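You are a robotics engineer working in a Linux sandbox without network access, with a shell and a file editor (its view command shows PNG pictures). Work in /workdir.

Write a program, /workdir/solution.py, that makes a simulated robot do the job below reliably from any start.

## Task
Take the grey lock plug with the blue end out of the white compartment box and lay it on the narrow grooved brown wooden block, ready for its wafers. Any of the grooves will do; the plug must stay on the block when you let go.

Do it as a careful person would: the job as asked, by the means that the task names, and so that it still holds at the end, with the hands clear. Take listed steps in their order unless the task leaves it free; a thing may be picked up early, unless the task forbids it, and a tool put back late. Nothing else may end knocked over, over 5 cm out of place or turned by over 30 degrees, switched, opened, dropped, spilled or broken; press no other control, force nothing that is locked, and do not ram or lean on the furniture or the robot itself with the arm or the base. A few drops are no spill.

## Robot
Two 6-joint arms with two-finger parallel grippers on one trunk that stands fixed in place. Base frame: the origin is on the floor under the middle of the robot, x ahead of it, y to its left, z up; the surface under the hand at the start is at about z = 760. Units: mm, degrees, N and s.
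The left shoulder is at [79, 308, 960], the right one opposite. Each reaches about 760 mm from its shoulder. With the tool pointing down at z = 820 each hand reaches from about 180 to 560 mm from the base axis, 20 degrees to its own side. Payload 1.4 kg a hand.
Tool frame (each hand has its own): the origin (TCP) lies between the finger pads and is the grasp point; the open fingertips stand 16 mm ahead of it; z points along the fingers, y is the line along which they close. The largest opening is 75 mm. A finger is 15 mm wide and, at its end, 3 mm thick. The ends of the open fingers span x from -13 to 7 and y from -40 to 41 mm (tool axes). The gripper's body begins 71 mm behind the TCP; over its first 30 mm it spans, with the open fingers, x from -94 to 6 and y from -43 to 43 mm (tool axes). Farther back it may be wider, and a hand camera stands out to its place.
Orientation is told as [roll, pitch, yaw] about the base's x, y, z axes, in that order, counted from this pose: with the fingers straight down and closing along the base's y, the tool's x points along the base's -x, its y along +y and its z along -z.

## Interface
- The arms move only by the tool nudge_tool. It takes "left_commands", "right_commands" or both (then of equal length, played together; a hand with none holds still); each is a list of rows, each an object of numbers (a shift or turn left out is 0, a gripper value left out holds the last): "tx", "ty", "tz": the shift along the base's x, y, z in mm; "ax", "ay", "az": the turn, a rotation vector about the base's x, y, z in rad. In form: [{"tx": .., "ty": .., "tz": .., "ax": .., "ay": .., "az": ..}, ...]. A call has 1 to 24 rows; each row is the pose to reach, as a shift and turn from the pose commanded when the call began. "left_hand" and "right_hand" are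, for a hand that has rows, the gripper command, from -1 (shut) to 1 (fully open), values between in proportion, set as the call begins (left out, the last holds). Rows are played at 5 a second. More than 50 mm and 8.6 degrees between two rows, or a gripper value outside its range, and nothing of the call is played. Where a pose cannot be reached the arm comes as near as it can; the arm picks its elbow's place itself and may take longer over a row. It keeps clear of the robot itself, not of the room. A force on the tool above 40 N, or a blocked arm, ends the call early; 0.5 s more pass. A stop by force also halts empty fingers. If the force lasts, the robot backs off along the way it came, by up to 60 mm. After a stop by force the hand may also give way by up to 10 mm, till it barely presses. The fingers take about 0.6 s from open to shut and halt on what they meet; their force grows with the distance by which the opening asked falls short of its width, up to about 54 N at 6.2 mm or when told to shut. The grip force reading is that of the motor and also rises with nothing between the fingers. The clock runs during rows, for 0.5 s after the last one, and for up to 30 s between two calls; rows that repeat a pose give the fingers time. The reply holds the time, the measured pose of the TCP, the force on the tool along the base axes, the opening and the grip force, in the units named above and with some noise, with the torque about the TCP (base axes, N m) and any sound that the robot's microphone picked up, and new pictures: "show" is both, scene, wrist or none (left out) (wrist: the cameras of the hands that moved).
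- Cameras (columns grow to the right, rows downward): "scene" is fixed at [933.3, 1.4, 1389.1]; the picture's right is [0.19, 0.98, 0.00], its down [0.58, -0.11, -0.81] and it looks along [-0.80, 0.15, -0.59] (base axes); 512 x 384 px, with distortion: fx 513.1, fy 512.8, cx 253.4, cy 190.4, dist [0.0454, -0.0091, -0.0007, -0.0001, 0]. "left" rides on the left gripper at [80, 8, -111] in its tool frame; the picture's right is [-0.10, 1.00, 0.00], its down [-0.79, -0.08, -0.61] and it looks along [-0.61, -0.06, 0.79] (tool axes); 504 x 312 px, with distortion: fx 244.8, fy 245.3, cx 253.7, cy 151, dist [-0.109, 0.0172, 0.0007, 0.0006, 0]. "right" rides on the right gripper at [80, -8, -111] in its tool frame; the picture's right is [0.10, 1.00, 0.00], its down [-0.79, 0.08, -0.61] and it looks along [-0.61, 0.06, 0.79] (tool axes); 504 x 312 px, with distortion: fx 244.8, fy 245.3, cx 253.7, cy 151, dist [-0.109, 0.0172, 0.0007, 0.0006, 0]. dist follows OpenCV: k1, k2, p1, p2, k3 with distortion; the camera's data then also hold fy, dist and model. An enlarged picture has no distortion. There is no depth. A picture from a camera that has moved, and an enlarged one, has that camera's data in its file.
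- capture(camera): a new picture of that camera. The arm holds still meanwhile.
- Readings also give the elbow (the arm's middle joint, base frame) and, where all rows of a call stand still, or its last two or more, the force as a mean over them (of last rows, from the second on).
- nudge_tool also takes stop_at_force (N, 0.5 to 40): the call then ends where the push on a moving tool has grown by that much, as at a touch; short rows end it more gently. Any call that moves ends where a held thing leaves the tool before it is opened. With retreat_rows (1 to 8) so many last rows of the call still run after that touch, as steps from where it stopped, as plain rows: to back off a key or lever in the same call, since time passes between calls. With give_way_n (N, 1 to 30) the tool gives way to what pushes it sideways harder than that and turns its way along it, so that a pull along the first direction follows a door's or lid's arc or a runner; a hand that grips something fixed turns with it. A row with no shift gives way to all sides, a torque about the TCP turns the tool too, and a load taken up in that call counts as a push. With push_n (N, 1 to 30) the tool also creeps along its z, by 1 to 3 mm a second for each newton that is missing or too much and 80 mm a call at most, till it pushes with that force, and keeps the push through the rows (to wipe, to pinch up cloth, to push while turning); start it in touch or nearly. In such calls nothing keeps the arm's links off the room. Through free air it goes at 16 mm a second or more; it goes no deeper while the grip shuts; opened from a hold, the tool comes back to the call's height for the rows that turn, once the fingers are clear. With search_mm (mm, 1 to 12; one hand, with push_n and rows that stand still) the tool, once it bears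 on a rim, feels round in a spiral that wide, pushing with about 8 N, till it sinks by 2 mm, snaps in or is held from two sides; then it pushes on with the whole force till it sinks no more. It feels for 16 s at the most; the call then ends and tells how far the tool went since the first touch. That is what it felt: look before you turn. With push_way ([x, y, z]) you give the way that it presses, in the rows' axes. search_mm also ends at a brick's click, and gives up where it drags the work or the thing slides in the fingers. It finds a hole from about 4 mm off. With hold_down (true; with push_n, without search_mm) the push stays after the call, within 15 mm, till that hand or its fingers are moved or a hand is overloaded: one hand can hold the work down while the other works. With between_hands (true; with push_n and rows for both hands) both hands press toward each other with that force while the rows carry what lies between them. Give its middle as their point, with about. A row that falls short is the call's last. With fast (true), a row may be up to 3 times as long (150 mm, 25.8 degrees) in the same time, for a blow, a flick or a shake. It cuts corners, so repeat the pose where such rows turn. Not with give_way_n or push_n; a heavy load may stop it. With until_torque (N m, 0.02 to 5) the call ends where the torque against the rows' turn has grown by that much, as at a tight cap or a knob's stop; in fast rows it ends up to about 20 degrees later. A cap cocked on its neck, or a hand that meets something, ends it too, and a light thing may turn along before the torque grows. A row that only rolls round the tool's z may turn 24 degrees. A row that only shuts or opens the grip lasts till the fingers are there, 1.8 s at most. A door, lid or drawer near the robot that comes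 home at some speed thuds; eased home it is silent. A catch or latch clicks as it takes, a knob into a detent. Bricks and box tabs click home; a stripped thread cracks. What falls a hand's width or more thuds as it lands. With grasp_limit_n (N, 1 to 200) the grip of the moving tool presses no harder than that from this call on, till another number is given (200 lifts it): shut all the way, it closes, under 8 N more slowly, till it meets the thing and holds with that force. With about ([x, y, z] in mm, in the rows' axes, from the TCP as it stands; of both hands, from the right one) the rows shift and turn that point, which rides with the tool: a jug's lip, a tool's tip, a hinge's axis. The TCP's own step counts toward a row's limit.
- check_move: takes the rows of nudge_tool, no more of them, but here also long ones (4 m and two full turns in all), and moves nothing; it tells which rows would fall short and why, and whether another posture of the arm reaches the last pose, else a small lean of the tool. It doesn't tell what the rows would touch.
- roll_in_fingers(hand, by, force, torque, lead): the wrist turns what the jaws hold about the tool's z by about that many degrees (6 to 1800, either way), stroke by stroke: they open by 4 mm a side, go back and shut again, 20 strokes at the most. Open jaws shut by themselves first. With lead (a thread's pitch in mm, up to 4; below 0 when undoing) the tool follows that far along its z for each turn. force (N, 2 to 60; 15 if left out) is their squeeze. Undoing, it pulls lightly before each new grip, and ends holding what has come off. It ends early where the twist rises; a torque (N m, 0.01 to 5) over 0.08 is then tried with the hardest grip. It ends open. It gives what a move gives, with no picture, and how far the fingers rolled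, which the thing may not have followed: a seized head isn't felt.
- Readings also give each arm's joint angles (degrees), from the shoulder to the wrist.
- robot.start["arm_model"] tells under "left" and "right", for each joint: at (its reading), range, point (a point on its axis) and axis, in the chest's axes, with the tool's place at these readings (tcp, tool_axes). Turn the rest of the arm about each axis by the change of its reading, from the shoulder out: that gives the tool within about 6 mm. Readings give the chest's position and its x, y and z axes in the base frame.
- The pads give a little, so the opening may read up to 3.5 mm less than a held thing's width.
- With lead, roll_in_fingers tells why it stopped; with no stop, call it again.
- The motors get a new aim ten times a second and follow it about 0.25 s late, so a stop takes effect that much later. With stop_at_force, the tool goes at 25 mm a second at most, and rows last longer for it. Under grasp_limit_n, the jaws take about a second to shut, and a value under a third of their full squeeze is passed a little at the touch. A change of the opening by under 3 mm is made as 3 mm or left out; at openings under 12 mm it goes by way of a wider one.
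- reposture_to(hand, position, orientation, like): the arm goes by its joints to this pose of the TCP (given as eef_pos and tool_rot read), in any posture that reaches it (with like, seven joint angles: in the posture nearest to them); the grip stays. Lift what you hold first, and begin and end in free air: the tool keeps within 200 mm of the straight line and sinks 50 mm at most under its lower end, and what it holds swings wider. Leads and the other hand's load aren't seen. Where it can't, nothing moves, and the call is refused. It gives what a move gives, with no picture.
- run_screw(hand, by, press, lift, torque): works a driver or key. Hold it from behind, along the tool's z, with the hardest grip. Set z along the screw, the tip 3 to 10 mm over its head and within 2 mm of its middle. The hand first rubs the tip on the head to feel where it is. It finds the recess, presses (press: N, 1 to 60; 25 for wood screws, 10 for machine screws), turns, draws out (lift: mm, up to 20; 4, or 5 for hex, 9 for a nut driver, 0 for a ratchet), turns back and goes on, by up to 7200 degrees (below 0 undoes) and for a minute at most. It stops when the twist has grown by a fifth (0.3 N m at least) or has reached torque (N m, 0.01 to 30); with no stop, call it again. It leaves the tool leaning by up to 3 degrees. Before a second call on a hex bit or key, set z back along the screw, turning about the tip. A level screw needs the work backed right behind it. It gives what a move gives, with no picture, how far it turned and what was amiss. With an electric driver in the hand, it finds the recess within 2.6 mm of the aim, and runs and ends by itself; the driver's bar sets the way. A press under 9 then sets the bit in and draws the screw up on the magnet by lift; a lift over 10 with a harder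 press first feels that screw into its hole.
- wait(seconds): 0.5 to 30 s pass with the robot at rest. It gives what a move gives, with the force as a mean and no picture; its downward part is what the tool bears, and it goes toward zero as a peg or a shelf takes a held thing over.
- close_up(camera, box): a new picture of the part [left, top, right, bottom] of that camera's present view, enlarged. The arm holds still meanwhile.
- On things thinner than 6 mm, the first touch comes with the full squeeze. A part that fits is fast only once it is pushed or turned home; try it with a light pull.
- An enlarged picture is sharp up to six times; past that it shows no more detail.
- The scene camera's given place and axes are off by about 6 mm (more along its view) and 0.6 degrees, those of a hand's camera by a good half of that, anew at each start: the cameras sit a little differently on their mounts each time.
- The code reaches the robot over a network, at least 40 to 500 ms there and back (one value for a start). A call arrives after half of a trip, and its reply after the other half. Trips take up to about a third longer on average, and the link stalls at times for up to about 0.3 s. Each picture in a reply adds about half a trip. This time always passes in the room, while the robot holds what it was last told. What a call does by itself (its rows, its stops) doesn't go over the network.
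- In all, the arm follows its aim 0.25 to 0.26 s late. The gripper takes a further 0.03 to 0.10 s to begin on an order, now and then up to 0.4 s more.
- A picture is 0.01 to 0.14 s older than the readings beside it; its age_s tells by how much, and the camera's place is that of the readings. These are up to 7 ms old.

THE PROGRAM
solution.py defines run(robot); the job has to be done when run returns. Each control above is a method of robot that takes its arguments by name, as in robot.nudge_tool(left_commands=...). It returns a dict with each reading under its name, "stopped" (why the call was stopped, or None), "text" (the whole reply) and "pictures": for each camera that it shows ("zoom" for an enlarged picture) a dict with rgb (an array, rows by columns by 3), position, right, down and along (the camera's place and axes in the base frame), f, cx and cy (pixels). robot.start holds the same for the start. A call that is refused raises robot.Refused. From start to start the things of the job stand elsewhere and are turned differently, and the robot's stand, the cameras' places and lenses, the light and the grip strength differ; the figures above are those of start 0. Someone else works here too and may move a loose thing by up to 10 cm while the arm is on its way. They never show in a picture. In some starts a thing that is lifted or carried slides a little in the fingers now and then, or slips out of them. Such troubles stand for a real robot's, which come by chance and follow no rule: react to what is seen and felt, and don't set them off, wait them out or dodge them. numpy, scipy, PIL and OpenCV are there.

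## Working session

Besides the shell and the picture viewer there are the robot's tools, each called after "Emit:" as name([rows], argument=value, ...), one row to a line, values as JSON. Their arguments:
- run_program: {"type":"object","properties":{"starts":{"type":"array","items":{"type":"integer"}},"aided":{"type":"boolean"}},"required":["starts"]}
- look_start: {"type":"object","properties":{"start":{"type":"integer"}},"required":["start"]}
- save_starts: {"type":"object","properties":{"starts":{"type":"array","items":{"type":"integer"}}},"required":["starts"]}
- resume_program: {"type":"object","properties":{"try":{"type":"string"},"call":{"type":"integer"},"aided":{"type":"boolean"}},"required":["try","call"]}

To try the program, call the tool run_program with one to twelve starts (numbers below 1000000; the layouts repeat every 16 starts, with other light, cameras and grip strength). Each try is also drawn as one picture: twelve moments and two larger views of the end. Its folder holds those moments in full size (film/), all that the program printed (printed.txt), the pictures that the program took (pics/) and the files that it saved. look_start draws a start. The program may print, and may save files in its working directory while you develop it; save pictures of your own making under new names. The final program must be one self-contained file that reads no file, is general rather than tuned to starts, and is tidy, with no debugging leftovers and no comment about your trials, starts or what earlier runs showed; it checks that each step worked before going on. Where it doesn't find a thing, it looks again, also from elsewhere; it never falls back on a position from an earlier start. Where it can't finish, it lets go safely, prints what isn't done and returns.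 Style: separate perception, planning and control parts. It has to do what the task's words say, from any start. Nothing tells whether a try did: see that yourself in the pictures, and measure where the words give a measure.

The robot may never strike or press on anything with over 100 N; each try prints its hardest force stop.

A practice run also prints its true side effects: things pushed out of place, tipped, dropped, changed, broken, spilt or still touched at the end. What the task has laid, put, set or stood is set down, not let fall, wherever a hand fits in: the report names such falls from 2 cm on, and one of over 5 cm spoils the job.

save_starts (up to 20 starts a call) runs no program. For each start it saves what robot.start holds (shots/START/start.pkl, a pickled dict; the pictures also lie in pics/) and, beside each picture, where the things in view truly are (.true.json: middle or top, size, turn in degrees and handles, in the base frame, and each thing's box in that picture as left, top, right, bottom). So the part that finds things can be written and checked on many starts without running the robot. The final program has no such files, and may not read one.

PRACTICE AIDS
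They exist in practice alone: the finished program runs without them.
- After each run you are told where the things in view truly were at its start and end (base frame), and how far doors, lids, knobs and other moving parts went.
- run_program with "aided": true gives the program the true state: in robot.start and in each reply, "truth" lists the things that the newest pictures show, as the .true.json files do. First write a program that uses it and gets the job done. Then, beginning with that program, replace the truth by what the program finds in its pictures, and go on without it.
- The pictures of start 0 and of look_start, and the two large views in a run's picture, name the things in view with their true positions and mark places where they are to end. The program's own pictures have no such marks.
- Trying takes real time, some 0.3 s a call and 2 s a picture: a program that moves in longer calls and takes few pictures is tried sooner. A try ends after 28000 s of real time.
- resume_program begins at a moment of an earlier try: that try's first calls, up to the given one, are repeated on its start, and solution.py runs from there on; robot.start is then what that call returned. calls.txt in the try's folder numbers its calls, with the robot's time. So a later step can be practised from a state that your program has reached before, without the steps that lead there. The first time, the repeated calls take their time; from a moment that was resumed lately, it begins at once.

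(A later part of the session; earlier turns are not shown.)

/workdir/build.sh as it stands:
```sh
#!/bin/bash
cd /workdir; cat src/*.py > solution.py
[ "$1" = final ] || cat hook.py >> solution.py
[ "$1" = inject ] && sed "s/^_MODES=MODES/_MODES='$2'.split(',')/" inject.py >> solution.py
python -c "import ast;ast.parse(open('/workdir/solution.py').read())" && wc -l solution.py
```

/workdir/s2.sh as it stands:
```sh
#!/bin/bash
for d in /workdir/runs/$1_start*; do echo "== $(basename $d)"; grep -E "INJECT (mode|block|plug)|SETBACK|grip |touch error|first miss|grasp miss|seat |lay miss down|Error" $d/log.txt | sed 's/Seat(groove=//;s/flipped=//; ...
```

Emit:
run_program(starts=[17,26,27,28], aided=true)

```text
start 17: the program ran to its end; ended at 70 s after 65 calls; force stops 0; side effects: none; picture: runs/024_start17/film.png
truly, at the start (base frame, mm): lock plug middle [450.0, 48.0, 770.0], turned -135.0 degrees; grooved block middle [380.0, -40.0, 769.0], turned 110.0 degrees; key pair middle [313.0, -147.0, 779.0], turned 83.0 degrees; second key middle [323.0, -152.0, 769.0], turned to 51.1 degrees (shut -150.0, open 150.0); key ring middle [302.0, -155.0, 769.0], turned to -28.9 degrees (shut -150.0, open 150.0); key pair middle [267.0, -156.0, 769.0], turned -168.0 degrees; key ring middle [301.0, -179.0, 774.0], turned to -40.8 degrees (shut -150.0, open 150.0); key middle [333.0, -157.0, 763.0], turned -38.0 degrees; key pair middle [349.0, -192.0, 785.0], turned 157.0 degrees; high-window wafer middle [347.0, 78.0, 761.0], turned -141.0 degrees; high-window wafer middle [358.0, 96.0, 761.0], turned 22.0 degrees; high-window wafer middle [356.0, 75.0, 763.0], turned -85.0 degrees; high-window wafer middle [356.0, 87.0, 761.0], turned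 -142.0 degrees; high-window wafer middle [352.0, 69.0, 763.0], turned -29.0 degrees; key pair middle [361.0, -126.0, 764.0], turned 131.0 degrees; key middle [269.0, -63.0, 763.0], turned 65.0 degrees
truly, at the end (base frame, mm): lock plug middle [380.0, -42.0, 778.0], turned 109.0 degrees; grooved block middle [380.0, -40.0, 769.0], turned 110.0 degrees; key pair middle [361.0, -126.0, 764.0], turned 131.0 degrees; high-window wafer middle [361.0, 53.0, 763.0], turned 36.0 degrees; high-window wafer middle [382.0, 56.0, 762.0], turned 60.0 degrees; high-window wafer middle [363.0, 56.0, 762.0], turned 71.0 degrees; high-window wafer middle [371.0, 58.0, 762.0], turned 83.0 degrees; high-window wafer middle [371.0, 64.0, 765.0], turned 43.0 degrees; high-window wafer middle [387.0, 63.0, 763.0], turned -136.0 degrees; high-window wafer middle [363.0, 62.0, 761.0], turned -4.0 degrees; high-window wafer middle [382.0, 66.0, 763.0], turned -161.0 degrees; high-window wafer middle [376.0, 65.0, 762.0], turned -107.0 degrees; key ring middle [378.0, -156.0, 764.0], turned to -39.6 degrees (shut -150.0, open 150.0); high-window wafer middle [364.0, 69.0, 763.0], turned -9.0 degrees; second key middle [323.0, -152.0, 769.0], turned to 51.1 degrees (shut -150.0, open 150.0); high-window wafer middle [380.0, 72.0, 764.0], turned 103.0 degrees
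truly, parts that move: second key turns from -150 (shut) to 150 (open) degrees: 51.1 at the start, 51.1 to 51.1 on the way, 51.1 at the end; key ring turns from -150 (shut) to 150 (open) degrees: -28.9 at the start, -28.9 to -28.9 on the way, -28.9 at the end; key ring turns from -150 (shut) to 150 (open) degrees: -40.8 at the start, -40.8 to -40.8 on the way, -40.8 at the end; second key turns from -150 (shut) to 150 (open) degrees: 51.1 at the start, 51.1 to 51.1 on the way, 51.1 at the end; second key turns from -150 (shut) to 150 (open) degrees: 9 at the start, 9 to 9 on the way, 9 at the end; key ring turns from -150 (shut) to 150 (open) degrees: -39.6 at the start, -39.6 to -39.6 on the way, -39.6 at the end; key ring turns from -150 (shut) to 150 (open) degrees: 17.8 at the start, 17.8 to 17.8 on the way, 17.8 at the end; second key turns from -150 (shut) to 150 (open) degrees: 32.5 at the start, 32.5 to 32.5 on the way, 32.5 at the end

start 26: the program ran to its end; ended at 61 s after 66 calls; force stops 0; side effects: none; picture: runs/024_start26/film.png
truly, at the start (base frame, mm): lock plug middle [450.0, 48.0, 770.0], turned -135.0 degrees; grooved block middle [383.0, -53.0, 769.0], turned 176.0 degrees; key pair middle [313.0, -147.0, 779.0], turned 83.0 degrees; key ring middle [302.0, -155.0, 769.0], turned to -28.9 degrees (shut -150.0, open 150.0); second key middle [323.0, -153.0, 769.0], turned to 51.1 degrees (shut -150.0, open 150.0); key ring middle [301.0, -179.0, 774.0], turned to -40.8 degrees (shut -150.0, open 150.0); key pair middle [266.0, -156.0, 769.0], turned -168.0 degrees; key middle [333.0, -157.0, 763.0], turned -38.0 degrees; key pair middle [349.0, -192.0, 785.0], turned 156.0 degrees; key middle [273.0, -165.0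, 763.0], turned 166.0 degrees; second key middle [285.0, -196.0, 771.0], turned to 9.0 degrees (shut -150.0, open 150.0); key pair middle [361.0, -126.0, 764.0], turned 131.0 degrees; key middle [269.0, -63.0, 763.0], turned 65.0 degrees; key middle [318.0, -216.0, 767.0], turned -108.0 degrees; key ring middle [384.0, -203.0, 781.0], turned to 17.8 degrees (shut -150.0, open 150.0); high-window wafer middle [358.0, 96.0, 761.0], turned 22.0 degrees
truly, at the end (base frame, mm): lock plug middle [384.0, -54.0, 778.0], turned -4.0 degrees; grooved block middle [383.0, -54.0, 769.0], turned 177.0 degrees; key pair middle [361.0, -126.0, 764.0], turned 131.0 degrees; key ring middle [378.0, -157.0, 764.0], turned to -39.6 degrees (shut -150.0, open 150.0); second key middle [323.0, -153.0, 769.0], turned to 51.1 degrees (shut -150.0, open 150.0); key pair middle [313.0, -147.0, 779.0], turned 83.0 degrees; key middle [333.0, -157.0, 763.0], turned -38.0 degrees; high-window wafer middle [361.0, 52.0, 763.0], turned 36.0 degrees; high-window wafer middle [382.0, 56.0, 762.0], turned 60.0 degrees; high-window wafer middle [371.0, 58.0, 762.0], turned 83.0 degrees; high-window wafer middle [363.0, 56.0, 762.0], turned 71.0 degrees; high-window wafer middle [371.0, 64.0, 765.0], turned 43.0 degrees; high-window wafer middle [387.0, 63.0, 763.0], turned -136.0 degrees; second key middle [384.0, -178.0, 763.0], turned to 32.5 degrees (shut -150.0, open 150.0); key ring middle [302.0, -155.0, 769.0], turned to -28.9 degrees (shut -150.0, open 150.0); key middle [269.0, -63.0, 763.0], turned 65.0 degrees
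truly, parts that move: key ring turns from -150 (shut) to 150 (open) degrees: -28.9 at the start, -28.9 to -28.9 on the way, -28.9 at the end; second key turns from -150 (shut) to 150 (open) degrees: 51.1 at the start, 51.1 to 51.1 on the way, 51.1 at the end; key ring turns from -150 (shut) to 150 (open) degrees: -40.8 at the start, -40.8 to -40.8 on the way, -40.8 at the end; second key turns from -150 (shut) to 150 (open) degrees: 9 at the start, 9 to 9 on the way, 9 at the end; key ring turns from -150 (shut) to 150 (open) degrees: 17.8 at the start, 17.8 to 17.8 on the way, 17.8 at the end; key ring turns from -150 (shut) to 150 (open) degrees: -39.6 at the start, -39.6 to -39.6 on the way, -39.6 at the end; key ring turns from -150 (shut) to 150 (open) degrees: -39.6 at the start, -39.6 to -39.6 on the way, -39.6 at the end; second key turns from -150 (shut) to 150 (open) degrees: 51.1 at the start, 51.1 to 51.1 on the way, 51.1 at the end

start 27: the program ran to its end; ended at 87 s after 74 calls; force stops 0; side effects: none; picture: runs/024_start27/film.png
truly, at the start (base frame, mm): lock plug middle [380.0, -23.0, 770.0], turned -135.0 degrees; grooved block middle [338.0, -190.0, 769.0], turned 59.0 degrees; second key middle [282.0, -319.0, 794.0], turned to 47.5 degrees (shut -150.0, open 150.0); key pair middle [327.0, -347.0, 794.0], turned -53.0 degrees; key ring middle [306.0, -318.0, 788.0], turned to -6.8 degrees (shut -150.0, open 150.0); key pair middle [293.0, -322.0, 789.0], turned 24.0 degrees; key ring middle [265.0, -332.0, 793.0], turned to -21.3 degrees (shut -150.0, open 150.0); second key middle [291.0, -300.0, 784.0], turned to 19.4 degrees (shut -150.0, open 150.0); key ring middle [313.0, -274.0, 781.0], turned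 to 17.8 degrees (shut -150.0, open 150.0); second key middle [295.0, -347.0, 787.0], turned to 37.5 degrees (shut -150.0, open 150.0); key pair middle [279.0, -263.0, 785.0], turned 156.0 degrees; key pair middle [313.0, -292.0, 777.0], turned 67.0 degrees; second key middle [336.0, -276.0, 779.0], turned to 1.8 degrees (shut -150.0, open 150.0); key pair middle [308.0, -315.0, 776.0], turned 89.0 degrees; key ring middle [348.0, -311.0, 776.0], turned to -6.4 degrees (shut -150.0, open 150.0); key ring middle [261.0, -338.0, 786.0], turned to 6.0 degrees (shut -150.0, open 150.0)
truly, at the end (base frame, mm): lock plug middle [339.0, -188.0, 778.0], turned -121.0 degrees; grooved block middle [338.0, -189.0, 769.0], turned 59.0 degrees; key pair middle [291.0, -197.0, 764.0], turned 131.0 degrees; key ring middle [307.0, -227.0, 764.0], turned to -39.6 degrees (shut -150.0, open 150.0); second key middle [322.0, -257.0, 769.0], turned to 24.1 degrees (shut -150.0, open 150.0); key ring middle [313.0, -274.0, 781.0], turned to 17.8 degrees (shut -150.0, open 150.0); key pair middle [279.0, -263.0, 785.0], turned 156.0 degrees; second key middle [336.0, -276.0, 779.0], turned to 1.8 degrees (shut -150.0, open 150.0); second key middle [314.0, -249.0, 763.0], turned to 32.5 degrees (shut -150.0, open 150.0); second key middle [252.0, -223.0, 769.0], turned to 51.1 degrees (shut -150.0, open 150.0); key ring middle [333.0, -278.0, 769.0], turned to -35.6 degrees (shut -150.0, open 150.0); key pair middle [242.0, -218.0, 779.0], turned 83.0 degrees; second key middle [354.0, -289.0, 775.0], turned to 39.9 degrees (shut -150.0, open 150.0); key middle [262.0, -228.0, 763.0], turned -38.0 degrees; second key middle [291.0, -300.0, 784.0], turned to 19.4 degrees (shut -150.0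, open 150.0); second key middle [369.0, -281.0, 763.0], turned to -2.8 degrees (shut -150.0, open 150.0)
truly, parts that move: second key turns from -150 (shut) to 150 (open) degrees: 47.5 at the start, 47.5 to 47.5 on the way, 47.5 at the end; key ring turns from -150 (shut) to 150 (open) degrees: -6.8 at the start, -6.8 to -6.8 on the way, -6.8 at the end; key ring turns from -150 (shut) to 150 (open) degrees: -21.3 at the start, -21.3 to -21.3 on the way, -21.3 at the end; second key turns from -150 (shut) to 150 (open) degrees: 19.4 at the start, 19.4 to 19.4 on the way, 19.4 at the end; key ring turns from -150 (shut) to 150 (open) degrees: 17.8 at the start, 17.8 to 17.8 on the way, 17.8 at the end; second key turns from -150 (shut) to 150 (open) degrees: 37.5 at the start, 37.5 to 37.5 on the way, 37.5 at the end; second key turns from -150 (shut) to 150 (open) degrees: 1.8 at the start, 1.8 to 1.8 on the way, 1.8 at the end; key ring turns from -150 (shut) to 150 (open) degrees: -6.4 at the start, -6.4 to -6.4 on the way, -6.4 at the end

start 28: the program ran to its end; ended at 94 s after 71 calls; force stops 0; side effects: none; picture: runs/024_start28/film.png
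truly, at the start (base frame, mm): lock plug middle [415.0, 12.0, 770.0], turned -135.0 degrees; grooved block middle [217.0, -59.0, 769.0], turned -47.0 degrees; key ring middle [348.0, -239.0, 781.0], turned to 17.8 degrees (shut -150.0, open 150.0); key pair middle [314.0, -228.0, 785.0], turned 156.0 degrees; second key middle [372.0, -241.0, 779.0], turned to 1.8 degrees (shut -150.0, open 150.0); second key middle [317.0, -283.0, 794.0], turned to 47.5 degrees (shut -150.0, open 150.0); second key middle [327.0, -265.0, 784.0], turned to 19.4 degrees (shut -150.0, open 150.0); key ring middle [341.0, -282.0, 788.0], turned to -6.8 degrees (shut -150.0, open 150.0); second key middle [357.0, -222.0, 769.0], turned to 24.1 degrees (shut -150.0, open 150.0); second key middle [390.0, -254.0, 775.0], turned to 39.9 degrees (shut -150.0, open 150.0); key pair middle [349.0, -257.0, 777.0], turned 67.0 degrees; key pair middle [362.0, -311.0, 794.0], turned -53.0 degrees; key pair middle [329.0, -286.0, 789.0], turned 24.0 degrees; key ring middle [383.0, -275.0, 776.0], turned to -6.4 degrees (shut -150.0, open 150.0); second key middle [349.0, -214.0, 763.0], turned to 32.5 degrees (shut -150.0, open 150.0); key ring middle [342.0, -192.0, 764.0], turned to -39.6 degrees (shut -150.0, open 150.0)
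truly, at the end (base frame, mm): lock plug middle [237.0, -36.0, 778.0], turned -47.0 degrees; grooved block middle [217.0, -59.0, 769.0], turned -47.0 degrees; key middle [234.0, -98.0, 763.0], turned 65.0 degrees; high-window wafer middle [325.0, 17.0, 763.0], turned 36.0 degrees; high-window wafer middle [317.0, 33.0, 763.0], turned -29.0 degrees; high-window wafer middle [327.0, 21.0, 762.0], turned 71.0 degrees; high-window wafer middle [312.0, 42.0, 761.0], turned -141.0 degrees; high-window wafer middle [328.0, 27.0, 761.0], turned -4.0 degrees; high-window wafer middle [320.0, 39.0, 763.0], turned -85.0 degrees; high-window wafer middle [329.0, 34.0, 763.0], turned -9.0 degrees; high-window wafer middle [336.0, 22.0, 762.0], turned 83.0 degrees; high-window wafer middle [336.0, 29.0, 765.0], turned 43.0 degrees; high-window wafer middle [331.0, 39.0, 763.0], turned 20.0 degrees; high-window wafer middle [346.0, 20.0, 762.0], turned 60.0 degrees; high-window wafer middle [320.0, 52.0, 761.0], turned -142.0 degrees; high-window wafer middle [341.0, 29.0, 762.0], turned -107.0 degrees
truly, parts that move: key ring turns from -150 (shut) to 150 (open) degrees: 17.8 at the start, 17.8 to 17.8 on the way, 17.8 at the end; second key turns from -150 (shut) to 150 (open) degrees: 1.8 at the start, 1.8 to 1.8 on the way, 1.8 at the end; second key turns from -150 (shut) to 150 (open) degrees: 47.5 at the start, 47.5 to 47.5 on the way, 47.5 at the end; second key turns from -150 (shut) to 150 (open) degrees: 19.4 at the start, 19.4 to 19.4 on the way, 19.4 at the end; key ring turns from -150 (shut) to 150 (open) degrees: -6.8 at the start, -6.8 to -6.8 on the way, -6.8 at the end; second key turns from -150 (shut) to 150 (open) degrees: 24.1 at the start, 24.1 to 24.1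 on the way, 24.1 at the end; second key turns from -150 (shut) to 150 (open) degrees: 39.9 at the start, 39.9 to 39.9 on the way, 39.9 at the end; key ring turns from -150 (shut) to 150 (open) degrees: -6.4 at the start, -6.4 to -6.4 on the way, -6.4 at the end
```

```bash
cd /workdir && ./s2.sh 024
```

```text
== 024_start17
[0] INJECT mode movedboth|[5] INJECT block [-44.5,-71.2,0.0]|[5] INJECT plug [-24.5,8.6,0.0]|[8] grip  90,12.0,0)|[22] first miss [-0.6,3.7,-6.7]|[27] touch error 2.53|[27] grasp miss [1.0,-2.6,-1.7]|[32] seat  0.0,True,0,0)|[37] SETBACK the block has moved|[40] seat  0.0,True,0,0)|[59] lay miss down [-0.6,0.4,1.0]|

== 024_start26
[0] INJECT mode movedboth|[5] INJECT block [-65.5,43.0,0.0]|[5] INJECT plug [-16.3,1.8,0.0]|[8] grip  -90,12.0,0)|[27] first miss [-1.5,-0.7,-4.1]|[31] touch error 0.58|[31] grasp miss [-0.2,-1.0,-0.6]|[36] seat  0.0,False,0,0)|[40] SETBACK the block has moved|[43] seat  0.0,False,0,0)|[60] lay miss down [-1.0,1.7,1.2]|

== 024_start27
[0] INJECT mode movedboth|[5] INJECT block [-17.7,-54.5,0.0]|[5] INJECT plug [30.0,-58.9,0.0]|[7] grip  -90,12.0,0)|[15] SETBACK lost sight of the plug|[27] grip  -90,12.0,0)|[38] first miss [-0.7,-0.4,-5.3]|[42] touch error 0.23|[42] grasp miss [-0.4,-1.1,-0.4]|[46] seat  0.0,False,0,0)|[50] SETBACK the block has moved|[53] seat  0.0,False,0,0)|[68] lay miss down [0.1,-0.8,0.2]|

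== 024_start28
[0] INJECT mode movedboth|[5] INJECT block [14.6,5.9,0.0]|[5] INJECT plug [-13.5,36.0,0.0]|[8] grip  -90,12.0,0)|[27] first miss [0.2,1.2,-3.2]|[30] touch error 0.38|[30] grasp miss [-0.2,1.2,-0.4]|[35] seat  0.0,False,0,0)|[44] SETBACK the block has moved|[48] seat  -30.0,False,0,0)|[65] lay miss down [0.4,-1.2,0.1]|
```

```bash
cd /workdir && ./build.sh inject none && echo "arms_for=lambda places:('left','right')" >> solution.py
```

```text
1313 solution.py
```

Emit:
run_program(starts=[29,26], aided=true)

```text
start 29: the program ran to its end; ended at 53 s after 54 calls; force stops 0; side effects: none; picture: runs/025_start29/film.png
truly, at the start (base frame, mm): lock plug middle [450.0, 48.0, 770.0], turned -135.0 degrees; grooved block middle [305.0, 23.0, 770.0], turned -177.0 degrees; key pair middle [313.0, -147.0, 779.0], turned 83.0 degrees; second key middle [323.0, -152.0, 769.0], turned to 51.1 degrees (shut -150.0, open 150.0); key ring middle [302.0, -155.0, 769.0], turned to -28.9 degrees (shut -150.0, open 150.0); key ring middle [301.0, -179.0, 774.0], turned to -40.8 degrees (shut -150.0, open 150.0); key pair middle [267.0, -156.0, 769.0], turned -168.0 degrees; key pair middle [349.0, -192.0, 785.0], turned 157.0 degrees; high-window wafer middle [358.0, 96.0, 761.0], turned 22.0 degrees; key middle [333.0, -157.0, 763.0], turned -38.0 degrees; high-window wafer middle [381.0, 96.0, 762.0], turned 0.0 degrees; high-window wafer middle [356.0, 87.0, 761.0], turned -142.0 degrees; key pair middle [361.0, -126.0, 764.0], turned 131.0 degrees; high-window wafer middle [385.0, 89.0, 763.0], turned 16.0 degrees; key middle [273.0, -165.0, 763.0], turned 166.0 degrees; key middle [269.0, -63.0, 763.0], turned 65.0 degrees
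truly, at the end (base frame, mm): lock plug middle [305.0, 22.0, 779.0], turned -177.0 degrees; grooved block middle [305.0, 22.0, 770.0], turned -177.0 degrees; high-window wafer middle [361.0, 53.0, 763.0], turned 36.0 degrees; high-window wafer middle [352.0, 69.0, 763.0], turned -29.0 degrees; high-window wafer middle [363.0, 56.0, 762.0], turned 71.0 degrees; high-window wafer middle [358.0, 69.0, 762.0], turned 4.0 degrees; high-window wafer middle [356.0, 75.0, 763.0], turned -85.0 degrees; high-window wafer middle [347.0, 78.0, 761.0], turned -141.0 degrees; high-window wafer middle [363.0, 62.0, 761.0], turned -4.0 degrees; high-window wafer middle [364.0, 69.0, 763.0], turned -9.0 degrees; high-window wafer middle [371.0, 64.0, 765.0], turned 43.0 degrees; high-window wafer middle [371.0, 58.0, 762.0], turned 83.0 degrees; high-window wafer middle [366.0, 74.0, 763.0], turned 20.0 degrees; high-window wafer middle [382.0, 56.0, 762.0], turned 60.0 degrees; high-window wafer middle [376.0, 65.0, 762.0], turned -107.0 degrees; high-window wafer middle [356.0, 87.0, 761.0], turned -142.0 degrees
truly, parts that move: second key turns from -150 (shut) to 150 (open) degrees: 51.1 at the start, 51.1 to 51.1 on the way, 51.1 at the end; key ring turns from -150 (shut) to 150 (open) degrees: -28.9 at the start, -28.9 to -28.9 on the way, -28.9 at the end; key ring turns from -150 (shut) to 150 (open) degrees: -40.8 at the start, -40.8 to -40.8 on the way, -40.8 at the end; key ring turns from -150 (shut) to 150 (open) degrees: 23.9 at the start, 23.9 to 23.9 on the way, 23.9 at the end; second key turns from -150 (shut) to 150 (open) degrees: -14 at the start, -14 to -14 on the way, -14 at the end; second key turns from -150 (shut) to 150 (open) degrees: 3.8 at the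 start, 3.8 to 3.8 on the way, 3.8 at the end; second key turns from -150 (shut) to 150 (open) degrees: -22.5 at the start, -22.5 to -22.5 on the way, -22.5 at the end; key ring turns from -150 (shut) to 150 (open) degrees: 27.3 at the start, 27.3 to 27.3 on the way, 27.3 at the end

start 26: the program ran to its end; ended at 56 s after 57 calls; force stops 0; side effects: none; picture: runs/025_start26/film.png
truly, at the start (base frame, mm): lock plug middle [450.0, 48.0, 770.0], turned -135.0 degrees; grooved block middle [383.0, -53.0, 769.0], turned 176.0 degrees; key pair middle [313.0, -147.0, 779.0], turned 83.0 degrees; key ring middle [302.0, -155.0, 769.0], turned to -28.9 degrees (shut -150.0, open 150.0); second key middle [323.0, -153.0, 769.0], turned to 51.1 degrees (shut -150.0, open 150.0); key ring middle [301.0, -179.0, 774.0], turned to -40.8 degrees (shut -150.0, open 150.0); key pair middle [266.0, -156.0, 769.0], turned -168.0 degrees; key middle [333.0, -157.0, 763.0], turned -38.0 degrees; key pair middle [349.0, -192.0, 785.0], turned 156.0 degrees; key middle [273.0, -165.0, 763.0], turned 166.0 degrees; second key middle [285.0, -196.0, 771.0], turned to 9.0 degrees (shut -150.0, open 150.0); key pair middle [361.0, -126.0, 764.0], turned 131.0 degrees; key middle [269.0, -63.0, 763.0], turned 65.0 degrees; key middle [318.0, -216.0, 767.0], turned -108.0 degrees; key ring middle [384.0, -203.0, 781.0], turned to 17.8 degrees (shut -150.0, open 150.0); high-window wafer middle [358.0, 96.0, 761.0], turned 22.0 degrees
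truly, at the end (base frame, mm): lock plug middle [383.0, -55.0, 778.0], turned 176.0 degrees; grooved block middle [383.0, -54.0, 769.0], turned 176.0 degrees; key pair middle [361.0, -126.0, 764.0], turned 131.0 degrees; key ring middle [378.0, -157.0, 764.0], turned to -39.6 degrees (shut -150.0, open 150.0); second key middle [323.0, -153.0, 769.0], turned to 51.1 degrees (shut -150.0, open 150.0); high-window wafer middle [361.0, 52.0, 763.0], turned 36.0 degrees; key middle [333.0, -157.0, 763.0], turned -38.0 degrees; key pair middle [313.0, -147.0, 779.0], turned 83.0 degrees; high-window wafer middle [371.0, 64.0, 765.0], turned 43.0 degrees; second key middle [384.0, -178.0, 763.0], turned to 32.5 degrees (shut -150.0, open 150.0); key middle [269.0, -63.0, 763.0], turned 65.0 degrees; key ring middle [302.0, -155.0, 769.0], turned to -28.9 degrees (shut -150.0, open 150.0); high-window wafer middle [380.0, 72.0, 764.0], turned 103.0 degrees; second key middle [393.0, -187.0, 769.0], turned to 24.1 degrees (shut -150.0, open 150.0); key pair middle [349.0, -192.0, 785.0], turned 156.0 degrees; high-window wafer middle [352.0, 69.0, 763.0], turned -29.0 degrees
truly, parts that move: key ring turns from -150 (shut) to 150 (open) degrees: -28.9 at the start, -28.9 to -28.9 on the way, -28.9 at the end; second key turns from -150 (shut) to 150 (open) degrees: 51.1 at the start, 51.1 to 51.1 on the way, 51.1 at the end; key ring turns from -150 (shut) to 150 (open) degrees: -40.8 at the start, -40.8 to -40.8 on the way, -40.8 at the end; second key turns from -150 (shut) to 150 (open) degrees: 9 at the start, 9 to 9 on the way, 9 at the end; key ring turns from -150 (shut) to 150 (open) degrees: 17.8 at the start, 17.8 to 17.8 on the way, 17.8 at the end; key ring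 turns from -150 (shut) to 150 (open) degrees: 23.9 at the start, 23.9 to 23.9 on the way, 23.9 at the end; second key turns from -150 (shut) to 150 (open) degrees: -14 at the start, -14 to -14 on the way, -14 at the end; second key turns from -150 (shut) to 150 (open) degrees: 3.8 at the start, 3.8 to 3.8 on the way, 3.8 at the end
```

```bash
cd /workdir && ./s2.sh 025; ./build.sh inject mid
```

```text
== 025_start26
[0] INJECT mode none|[8] grip  -90,12.0,0)|[23] first miss [-0.6,-0.0,-3.6]|[27] touch error -0.91|[27] grasp miss [-1.0,0.3,-1.0]|[32] seat  0.0,True,0,0)|[50] lay miss down [-0.1,0.2,0.2]|

== 025_start29
[0] INJECT mode none|[7] grip  -90,12.0,0)|[21] first miss [-0.3,0.6,-3.4]|[25] touch error -0.07|[25] grasp miss [-1.2,0.6,-0.5]|[30] seat  0.0,False,0,0)|[48] lay miss down [-0.2,1.1,0.8]|

1313 solution.py
```

Emit:
run_program(starts=[19,22,31,27], aided=true)

```text
start 19: the program ran to its end; ended at 233 s after 181 calls; force stops 0; side effects: none; picture: runs/026_start19/film.png
truly, at the start (base frame, mm): lock plug middle [415.0, 12.0, 770.0], turned -135.0 degrees; grooved block middle [326.0, -76.0, 769.0], turned 26.0 degrees; high-window wafer middle [322.0, 61.0, 761.0], turned 22.0 degrees; high-window wafer middle [346.0, 60.0, 762.0], turned 0.0 degrees; high-window wafer middle [320.0, 52.0, 761.0], turned -142.0 degrees; high-window wafer middle [350.0, 53.0, 763.0], turned 16.0 degrees; high-window wafer middle [320.0, 39.0, 763.0], turned -85.0 degrees; high-window wafer middle [312.0, 42.0, 761.0], turned -141.0 degrees; high-window wafer middle [331.0, 47.0, 761.0], turned 180.0 degrees; high-window wafer middle [345.0, 46.0, 763.0], turned 0.0 degrees; high-window wafer middle [331.0, 39.0, 763.0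], turned 20.0 degrees; key pair middle [278.0, -183.0, 779.0], turned 83.0 degrees; high-window wafer middle [317.0, 33.0, 763.0], turned -29.0 degrees; high-window wafer middle [329.0, 34.0, 763.0], turned -9.0 degrees; high-window wafer middle [345.0, 37.0, 764.0], turned 103.0 degrees; high-window wafer middle [336.0, 29.0, 765.0], turned 43.0 degrees
truly, at the end (base frame, mm): lock plug middle [364.0, -115.0, 778.0], turned -154.0 degrees; grooved block middle [365.0, -115.0, 769.0], turned 25.0 degrees; key pair middle [326.0, -161.0, 764.0], turned 131.0 degrees; key ring middle [342.0, -192.0, 764.0], turned to -39.6 degrees (shut -150.0, open 150.0); second key middle [288.0, -188.0, 769.0], turned to 51.1 degrees (shut -150.0, open 150.0); second key middle [349.0, -214.0, 763.0], turned to 32.5 degrees (shut -150.0, open 150.0); second key middle [357.0, -222.0, 769.0], turned to 24.1 degrees (shut -150.0, open 150.0); key pair middle [278.0, -183.0, 779.0], turned 83.0 degrees; key middle [297.0, -192.0, 763.0], turned -38.0 degrees; key pair middle [314.0, -228.0, 785.0], turned 156.0 degrees; key ring middle [348.0, -239.0, 781.0], turned to 17.8 degrees (shut -150.0, open 150.0); second key middle [372.0, -241.0, 779.0], turned to 1.8 degrees (shut -150.0, open 150.0); key ring middle [267.0, -190.0, 769.0], turned to -28.9 degrees (shut -150.0, open 150.0); high-window wafer middle [346.0, 20.0, 762.0], turned 60.0 degrees; high-window wafer middle [325.0, 17.0, 763.0], turned 36.0 degrees; key middle [234.0, -98.0, 763.0], turned 65.0 degrees
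truly, parts that move: second key turns from -150 (shut) to 150 (open) degrees: 51.1 at the start, 51.1 to 51.1 on the way, 51.1 at the end; key ring turns from -150 (shut) to 150 (open) degrees: -28.9 at the start, -28.9 to -28.9 on the way, -28.9 at the end; key ring turns from -150 (shut) to 150 (open) degrees: -40.8 at the start, -40.8 to -40.8 on the way, -40.8 at the end; key ring turns from -150 (shut) to 150 (open) degrees: 17.8 at the start, 17.8 to 17.8 on the way, 17.8 at the end; key ring turns from -150 (shut) to 150 (open) degrees: -39.6 at the start, -39.6 to -39.6 on the way, -39.6 at the end; second key turns from -150 (shut) to 150 (open) degrees: 47.5 at the start, 47.5 to 47.5 on the way, 47.5 at the end; second key turns from -150 (shut) to 150 (open) degrees: 19.4 at the start, 19.4 to 19.4 on the way, 19.4 at the end; second key turns from -150 (shut) to 150 (open) degrees: 9 at the start, 9 to 9 on the way, 9 at the end

start 22: the program ran to its end; ended at 348 s after 382 calls; force stops 0; side effects: none; picture: runs/026_start22/film.png
truly, at the start (base frame, mm): lock plug middle [450.0, -23.0, 770.0], turned -135.0 degrees; grooved block middle [326.0, -87.0, 769.0], turned -95.0 degrees; key middle [269.0, -133.0, 763.0], turned 65.0 degrees; key pair middle [313.0, -218.0, 779.0], turned 83.0 degrees; key ring middle [302.0, -226.0, 769.0], turned to -28.9 degrees (shut -150.0, open 150.0); key pair middle [267.0, -227.0, 769.0], turned -168.0 degrees; second key middle [323.0, -223.0, 769.0], turned to 51.1 degrees (shut -150.0, open 150.0); high-window wafer middle [358.0, 25.0, 761.0], turned 22.0 degrees; key middle [333.0, -228.0, 763.0], turned -38.0 degrees; key ring middle [301.0, -250.0, 774.0], turned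 to -40.8 degrees (shut -150.0, open 150.0); high-window wafer middle [356.0, 16.0, 761.0], turned -142.0 degrees; high-window wafer middle [347.0, 7.0, 761.0], turned -141.0 degrees; high-window wafer middle [381.0, 25.0, 762.0], turned 0.0 degrees; high-window wafer middle [356.0, 4.0, 763.0], turned -85.0 degrees; high-window wafer middle [366.0, 11.0, 761.0], turned 180.0 degrees; key pair middle [362.0, -197.0, 764.0], turned 131.0 degrees
truly, at the end (base frame, mm): lock plug middle [394.0, -76.0, 776.0], turned -99.0 degrees; grooved block middle [314.0, -90.0, 769.0], turned -98.0 degrees; high-window wafer middle [361.0, -18.0, 763.0], turned 37.0 degrees; high-window wafer middle [382.0, -15.0, 762.0], turned 59.0 degrees; high-window wafer middle [371.0, -13.0, 762.0], turned 82.0 degrees; high-window wafer middle [362.0, -15.0, 762.0], turned 71.0 degrees; high-window wafer middle [371.0, -7.0, 765.0], turned 41.0 degrees; high-window wafer middle [387.0, -9.0, 763.0], turned -131.0 degrees; high-window wafer middle [382.0, -5.0, 763.0], turned -160.0 degrees; high-window wafer middle [376.0, -6.0, 762.0], turned -107.0 degrees; high-window wafer middle [363.0, -9.0, 761.0], turned -4.0 degrees; high-window wafer middle [364.0, -1.0, 763.0], turned -10.0 degrees; high-window wafer middle [380.0, 2.0, 764.0], turned 106.0 degrees; high-window wafer middle [352.0, -2.0, 763.0], turned -30.0 degrees; high-window wafer middle [358.0, -1.0, 762.0], turned 4.0 degrees; high-window wafer middle [366.0, 4.0, 763.0], turned 19.0 degrees
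truly, parts that move: key ring turns from -150 (shut) to 150 (open) degrees: -28.9 at the start, -28.9 to -28.9 on the way, -28.9 at the end; second key turns from -150 (shut) to 150 (open) degrees: 51.1 at the start, 51.1 to 51.1 on the way, 51.1 at the end; key ring turns from -150 (shut) to 150 (open) degrees: -40.8 at the start, -40.8 to -40.8 on the way, -40.8 at the end; second key turns from -150 (shut) to 150 (open) degrees: 51.1 at the start, 51.1 to 51.1 on the way, 51.1 at the end; second key turns from -150 (shut) to 150 (open) degrees: 9 at the start, 9 to 9 on the way, 9 at the end; key ring turns from -150 (shut) to 150 (open) degrees: -39.6 at the start, -39.6 to -39.6 on the way, -39.6 at the end; second key turns from -150 (shut) to 150 (open) degrees: 24.1 at the start, 24.1 to 24.1 on the way, 24.1 at the end; second key turns from -150 (shut) to 150 (open) degrees: 1.8 at the start, 1.8 to 1.8 on the way, 1.8 at the end
The plug has not been laid on the block: lost sight of the plug.

start 31: the program ran to its end; ended at 89 s after 84 calls; force stops 0; side effects: none; picture: runs/026_start31/film.png
truly, at the start (base frame, mm): lock plug middle [450.0, -23.0, 770.0], turned -135.0 degrees; grooved block middle [402.0, -159.0, 769.0], turned -125.0 degrees; key pair middle [313.0, -218.0, 779.0], turned 83.0 degrees; key pair middle [266.0, -227.0, 769.0], turned -168.0 degrees; key middle [269.0, -133.0, 763.0], turned 65.0 degrees; key ring middle [302.0, -226.0, 769.0], turned to -28.9 degrees (shut -150.0, open 150.0); second key middle [323.0, -223.0, 769.0], turned to 51.1 degrees (shut -150.0, open 150.0); key ring middle [301.0, -250.0, 774.0], turned to -40.8 degrees (shut -150.0, open 150.0); key middle [333.0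, -228.0, 763.0], turned -38.0 degrees; key middle [273.0, -236.0, 763.0], turned 166.0 degrees; second key middle [285.0, -267.0, 771.0], turned to 9.0 degrees (shut -150.0, open 150.0); key pair middle [349.0, -263.0, 785.0], turned 156.0 degrees; key middle [206.0, -176.0, 763.0], turned 15.0 degrees; key pair middle [361.0, -197.0, 764.0], turned 131.0 degrees; key middle [318.0, -286.0, 767.0], turned -108.0 degrees; second key middle [300.0, -289.0, 771.0], turned to 0.5 degrees (shut -150.0, open 150.0)
truly, at the end (base frame, mm): lock plug middle [404.0, -159.0, 778.0], turned -125.0 degrees; grooved block middle [403.0, -159.0, 769.0], turned -125.0 degrees; key pair middle [361.0, -197.0, 764.0], turned 131.0 degrees; key ring middle [378.0, -227.0, 764.0], turned to -39.6 degrees (shut -150.0, open 150.0); second key middle [393.0, -257.0, 769.0], turned to 24.1 degrees (shut -150.0, open 150.0); second key middle [384.0, -249.0, 763.0], turned to 32.5 degrees (shut -150.0, open 150.0); key pair middle [349.0, -263.0, 785.0], turned 156.0 degrees; second key middle [323.0, -223.0, 769.0], turned to 51.1 degrees (shut -150.0, open 150.0); key ring middle [384.0, -274.0, 781.0], turned to 17.8 degrees (shut -150.0, open 150.0); second key middle [407.0, -276.0, 779.0], turned to 1.8 degrees (shut -150.0, open 150.0); key pair middle [313.0, -218.0, 779.0], turned 83.0 degrees; key middle [333.0, -228.0, 763.0], turned -38.0 degrees; key ring middle [403.0, -278.0, 769.0], turned to -35.6 degrees (shut -150.0, open 150.0); key ring middle [302.0, -226.0, 769.0], turned to -28.9 degrees (shut -150.0, open 150.0); second key middle [425.0, -289.0, 775.0], turned to 39.9 degrees (shut -150.0, open 150.0); key ring middle [301.0, -250.0, 774.0], turned to -40.8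 degrees (shut -150.0, open 150.0)
truly, parts that move: key ring turns from -150 (shut) to 150 (open) degrees: -28.9 at the start, -28.9 to -28.9 on the way, -28.9 at the end; second key turns from -150 (shut) to 150 (open) degrees: 51.1 at the start, 51.1 to 51.1 on the way, 51.1 at the end; key ring turns from -150 (shut) to 150 (open) degrees: -40.8 at the start, -40.8 to -40.8 on the way, -40.8 at the end; second key turns from -150 (shut) to 150 (open) degrees: 9 at the start, 9 to 9 on the way, 9 at the end; second key turns from -150 (shut) to 150 (open) degrees: 0.5 at the start, 0.5 to 0.5 on the way, 0.5 at the end; key ring turns from -150 (shut) to 150 (open) degrees: -39.6 at the start, -39.6 to -39.6 on the way, -39.6 at the end; key ring turns from -150 (shut) to 150 (open) degrees: -39.6 at the start, -39.6 to -39.6 on the way, -39.6 at the end; second key turns from -150 (shut) to 150 (open) degrees: 32.5 at the start, 32.5 to 32.5 on the way, 32.5 at the end

start 27: the program ran to its end; ended at 90 s after 75 calls; force stops 0; side effects: none; picture: runs/026_start27/film.png
truly, at the start (base frame, mm): lock plug middle [380.0, -23.0, 770.0], turned -135.0 degrees; grooved block middle [338.0, -190.0, 769.0], turned 59.0 degrees; second key middle [282.0, -319.0, 794.0], turned to 47.5 degrees (shut -150.0, open 150.0); key pair middle [327.0, -347.0, 794.0], turned -53.0 degrees; key ring middle [306.0, -318.0, 788.0], turned to -6.8 degrees (shut -150.0, open 150.0); key pair middle [293.0, -322.0, 789.0], turned 24.0 degrees; key ring middle [265.0, -332.0, 793.0], turned to -21.3 degrees (shut -150.0, open 150.0); second key middle [291.0, -300.0, 784.0], turned to 19.4 degrees (shut -150.0, open 150.0); key ring middle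 [313.0, -274.0, 781.0], turned to 17.8 degrees (shut -150.0, open 150.0); second key middle [295.0, -347.0, 787.0], turned to 37.5 degrees (shut -150.0, open 150.0); key pair middle [279.0, -263.0, 785.0], turned 156.0 degrees; key pair middle [313.0, -292.0, 777.0], turned 67.0 degrees; second key middle [336.0, -276.0, 779.0], turned to 1.8 degrees (shut -150.0, open 150.0); key pair middle [308.0, -315.0, 776.0], turned 89.0 degrees; key ring middle [348.0, -311.0, 776.0], turned to -6.4 degrees (shut -150.0, open 150.0); key ring middle [261.0, -338.0, 786.0], turned to 6.0 degrees (shut -150.0, open 150.0)
truly, at the end (base frame, mm): lock plug middle [340.0, -188.0, 778.0], turned -121.0 degrees; grooved block middle [339.0, -190.0, 769.0], turned 59.0 degrees; key pair middle [291.0, -197.0, 764.0], turned 131.0 degrees; key ring middle [307.0, -227.0, 764.0], turned to -39.6 degrees (shut -150.0, open 150.0); second key middle [322.0, -257.0, 769.0], turned to 24.1 degrees (shut -150.0, open 150.0); key ring middle [313.0, -274.0, 781.0], turned to 17.8 degrees (shut -150.0, open 150.0); second key middle [336.0, -276.0, 779.0], turned to 1.8 degrees (shut -150.0, open 150.0); key pair middle [279.0, -263.0, 785.0], turned 156.0 degrees; second key middle [314.0, -249.0, 763.0], turned to 32.5 degrees (shut -150.0, open 150.0); key ring middle [333.0, -278.0, 769.0], turned to -35.6 degrees (shut -150.0, open 150.0); second key middle [252.0, -223.0, 769.0], turned to 51.1 degrees (shut -150.0, open 150.0); second key middle [354.0, -289.0, 775.0], turned to 39.9 degrees (shut -150.0, open 150.0); key pair middle [242.0, -218.0, 779.0], turned 83.0 degrees; key middle [262.0, -228.0, 763.0], turned -38.0 degrees; second key middle [369.0, -281.0, 763.0],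 turned to -2.8 degrees (shut -150.0, open 150.0); second key middle [291.0, -300.0, 784.0], turned to 19.4 degrees (shut -150.0, open 150.0)
truly, parts that move: second key turns from -150 (shut) to 150 (open) degrees: 47.5 at the start, 47.5 to 47.5 on the way, 47.5 at the end; key ring turns from -150 (shut) to 150 (open) degrees: -6.8 at the start, -6.8 to -6.8 on the way, -6.8 at the end; key ring turns from -150 (shut) to 150 (open) degrees: -21.3 at the start, -21.3 to -21.3 on the way, -21.3 at the end; second key turns from -150 (shut) to 150 (open) degrees: 19.4 at the start, 19.4 to 19.4 on the way, 19.4 at the end; key ring turns from -150 (shut) to 150 (open) degrees: 17.8 at the start, 17.8 to 17.8 on the way, 17.8 at the end; second key turns from -150 (shut) to 150 (open) degrees: 37.5 at the start, 37.5 to 37.5 on the way, 37.5 at the end; second key turns from -150 (shut) to 150 (open) degrees: 1.8 at the start, 1.8 to 1.8 on the way, 1.8 at the end; key ring turns from -150 (shut) to 150 (open) degrees: -6.4 at the start, -6.4 to -6.4 on the way, -6.4 at the end
```

```bash
cd /workdir && ./s2.sh 026 1100; for d in runs/026*; do grep "true lock" $d/log.txt | cut -d' ' -f9- | uniq | sed 's/\.0//g;s/, /,/g' | tr '\n' '|' | cut -c1-300; echo; done
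```

```text
== 026_start19
[0] INJECT mode mid|[8] grip  -90,12.0,0)|[22] first miss [-0.9,-0.8,-3.7]|[25] touch error -0.48|[25] grasp miss [-0.3,0.8,-0.3]|[30] seat  0.0,True,0,0)|[33] SETBACK injected slip|[40] grip  -90,12.0,0)|[50] first miss [0.2,0.4,-18.2]|[51] SETBACK something is in the way of the hand|[59] grip  -90,24.0,0)|[69] first miss [5.1,0.8,-2.4]|[71] SETBACK something is in the way of the hand|[79] grip  -90,2.0,0)|[89] first miss [-1.3,1.7,-25.9]|[90] SETBACK something is in the way of the hand|[99] grip  -90,12.0,0)|[109] first miss [-1.5,0.0,-17.4]|[111] SETBACK something is in the way of the hand|[118] grip  -90,24.0,0)|[128] first miss [0.4,-0.1,-2.9]|[132] touch error -0.25|[132] grasp miss [1.0,-0.4,-0.6]|[136] seat  0.0,True,0,0)|[143] SETBACK lost sight of the block|[156] seat  0.0,False,0,0)|[175] lay miss down [0.5,1.8,0.0]|

== 026_start22
[0] INJECT mode mid|[8] grip  -90,12.0,0)|[23] first miss [-0.2,1.3,-3.8]|[27] touch error 0.97|[27] grasp miss [-1.1,-0.3,-0.6]|[32] seat  0.0,False,0,0)|[35] SETBACK injected slip|[43] grip  -90,12.0,0)|[53] SETBACK something is in the way of the hand|[63] grip  -90,24.0,0)|[72] SETBACK something is in the way of the hand|[81] grip  -90,2.0,0)|[91] SETBACK something is in the way of the hand|[101] grip  -90,12.0,0)|[111] SETBACK something is in the way of the hand|[121] grip  -90,24.0,0)|[135] first miss [-5.4,-8.9,-11.0]|[141] touch error 1.86|[141] grasp miss [1.2,1.5,-0.3]|[143] SETBACK the fingers missed the plug|[204] grip  -90,2.0,0)|[209] SETBACK lost sight of the plug|[262] grip  -90,2.0,0)|[267] SETBACK lost sight of the plug|[319] grip  -90,2.0,0)|[324] SETBACK lost sight of the plug|[376] grip  -90,2.0,0)|[381] SETBACK lost sight of the plug|

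== 026_start27
[0] INJECT mode mid|[7] grip  -90,12.0,0)|[21] first miss [-0.8,2.4,-2.2]|[24] touch error 0.34|[24] grasp miss [-0.8,3.0,-0.5]|[28] seat  0.0,False,0,0)|[31] SETBACK injected slip|[36] grip  -90,12.0,0)|[46] first miss [-1.1,0.9,-3.7]|[50] touch error -0.28|[50] grasp miss [0.0,1.9,-0.5]|[54] seat  0.0,False,0,0)|[69] lay miss down [-2.6,-1.1,1.7]|

== 026_start31
[0] INJECT mode mid|[7] grip  -90,12.0,0)|[21] first miss [-0.5,0.6,-3.0]|[25] touch error -0.78|[25] grasp miss [-0.9,-1.1,-0.6]|[30] seat  0.0,False,0,0)|[33] SETBACK injected slip|[38] grip  -90,12.0,0)|[49] first miss [0.2,4.1,-6.9]|[56] touch error -0.40|[56] grasp miss [-0.2,1.2,-0.4]|[61] seat  0.0,False,0,0)|[78] lay miss down [-1.3,0.2,1.4]|

[415,12,770] -135 3|[416,13,827] -135 3|[370,-33,767] -46 3|[372,-32,821] -46 3|[348,7,833] 24 5|[348,8,833] 24 5|[379,-103,876] -55 18|[369,-121,825] -155 2|[369,-120,825] -155 2|[365,-112,824] -154 1|[368,-111,803] -154 2|[367,-113,787] -154 2|[364,-115,778] -154 2|[364,-115,778] -154 1|

[450,-23,770] -135 3|[450,-23,827] -135 2|[397,-63,767] -113 4|[394,-76,776] -99 90|

[380,-23,770] -135 3|[380,-22,825] -135 3|[359,-117,767] -126 3|[362,-116,826] -126 3|[338,-189,828] -122 1|[338,-189,804] -121 2|[340,-188,786] -121 2|[341,-188,778] -121 2|[340,-188,778] -121 0|

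[450,-23,770] -135 3|[450,-23,829] -135 2|[428,-103,767] -130 3|[445,-97,825] -131 7|[406,-153,829] -125 1|[401,-161,829] -125 0|[403,-160,809] -125 1|[403,-161,809] -125 1|[404,-161,787] -125 0|[404,-159,778] -125 0|
```

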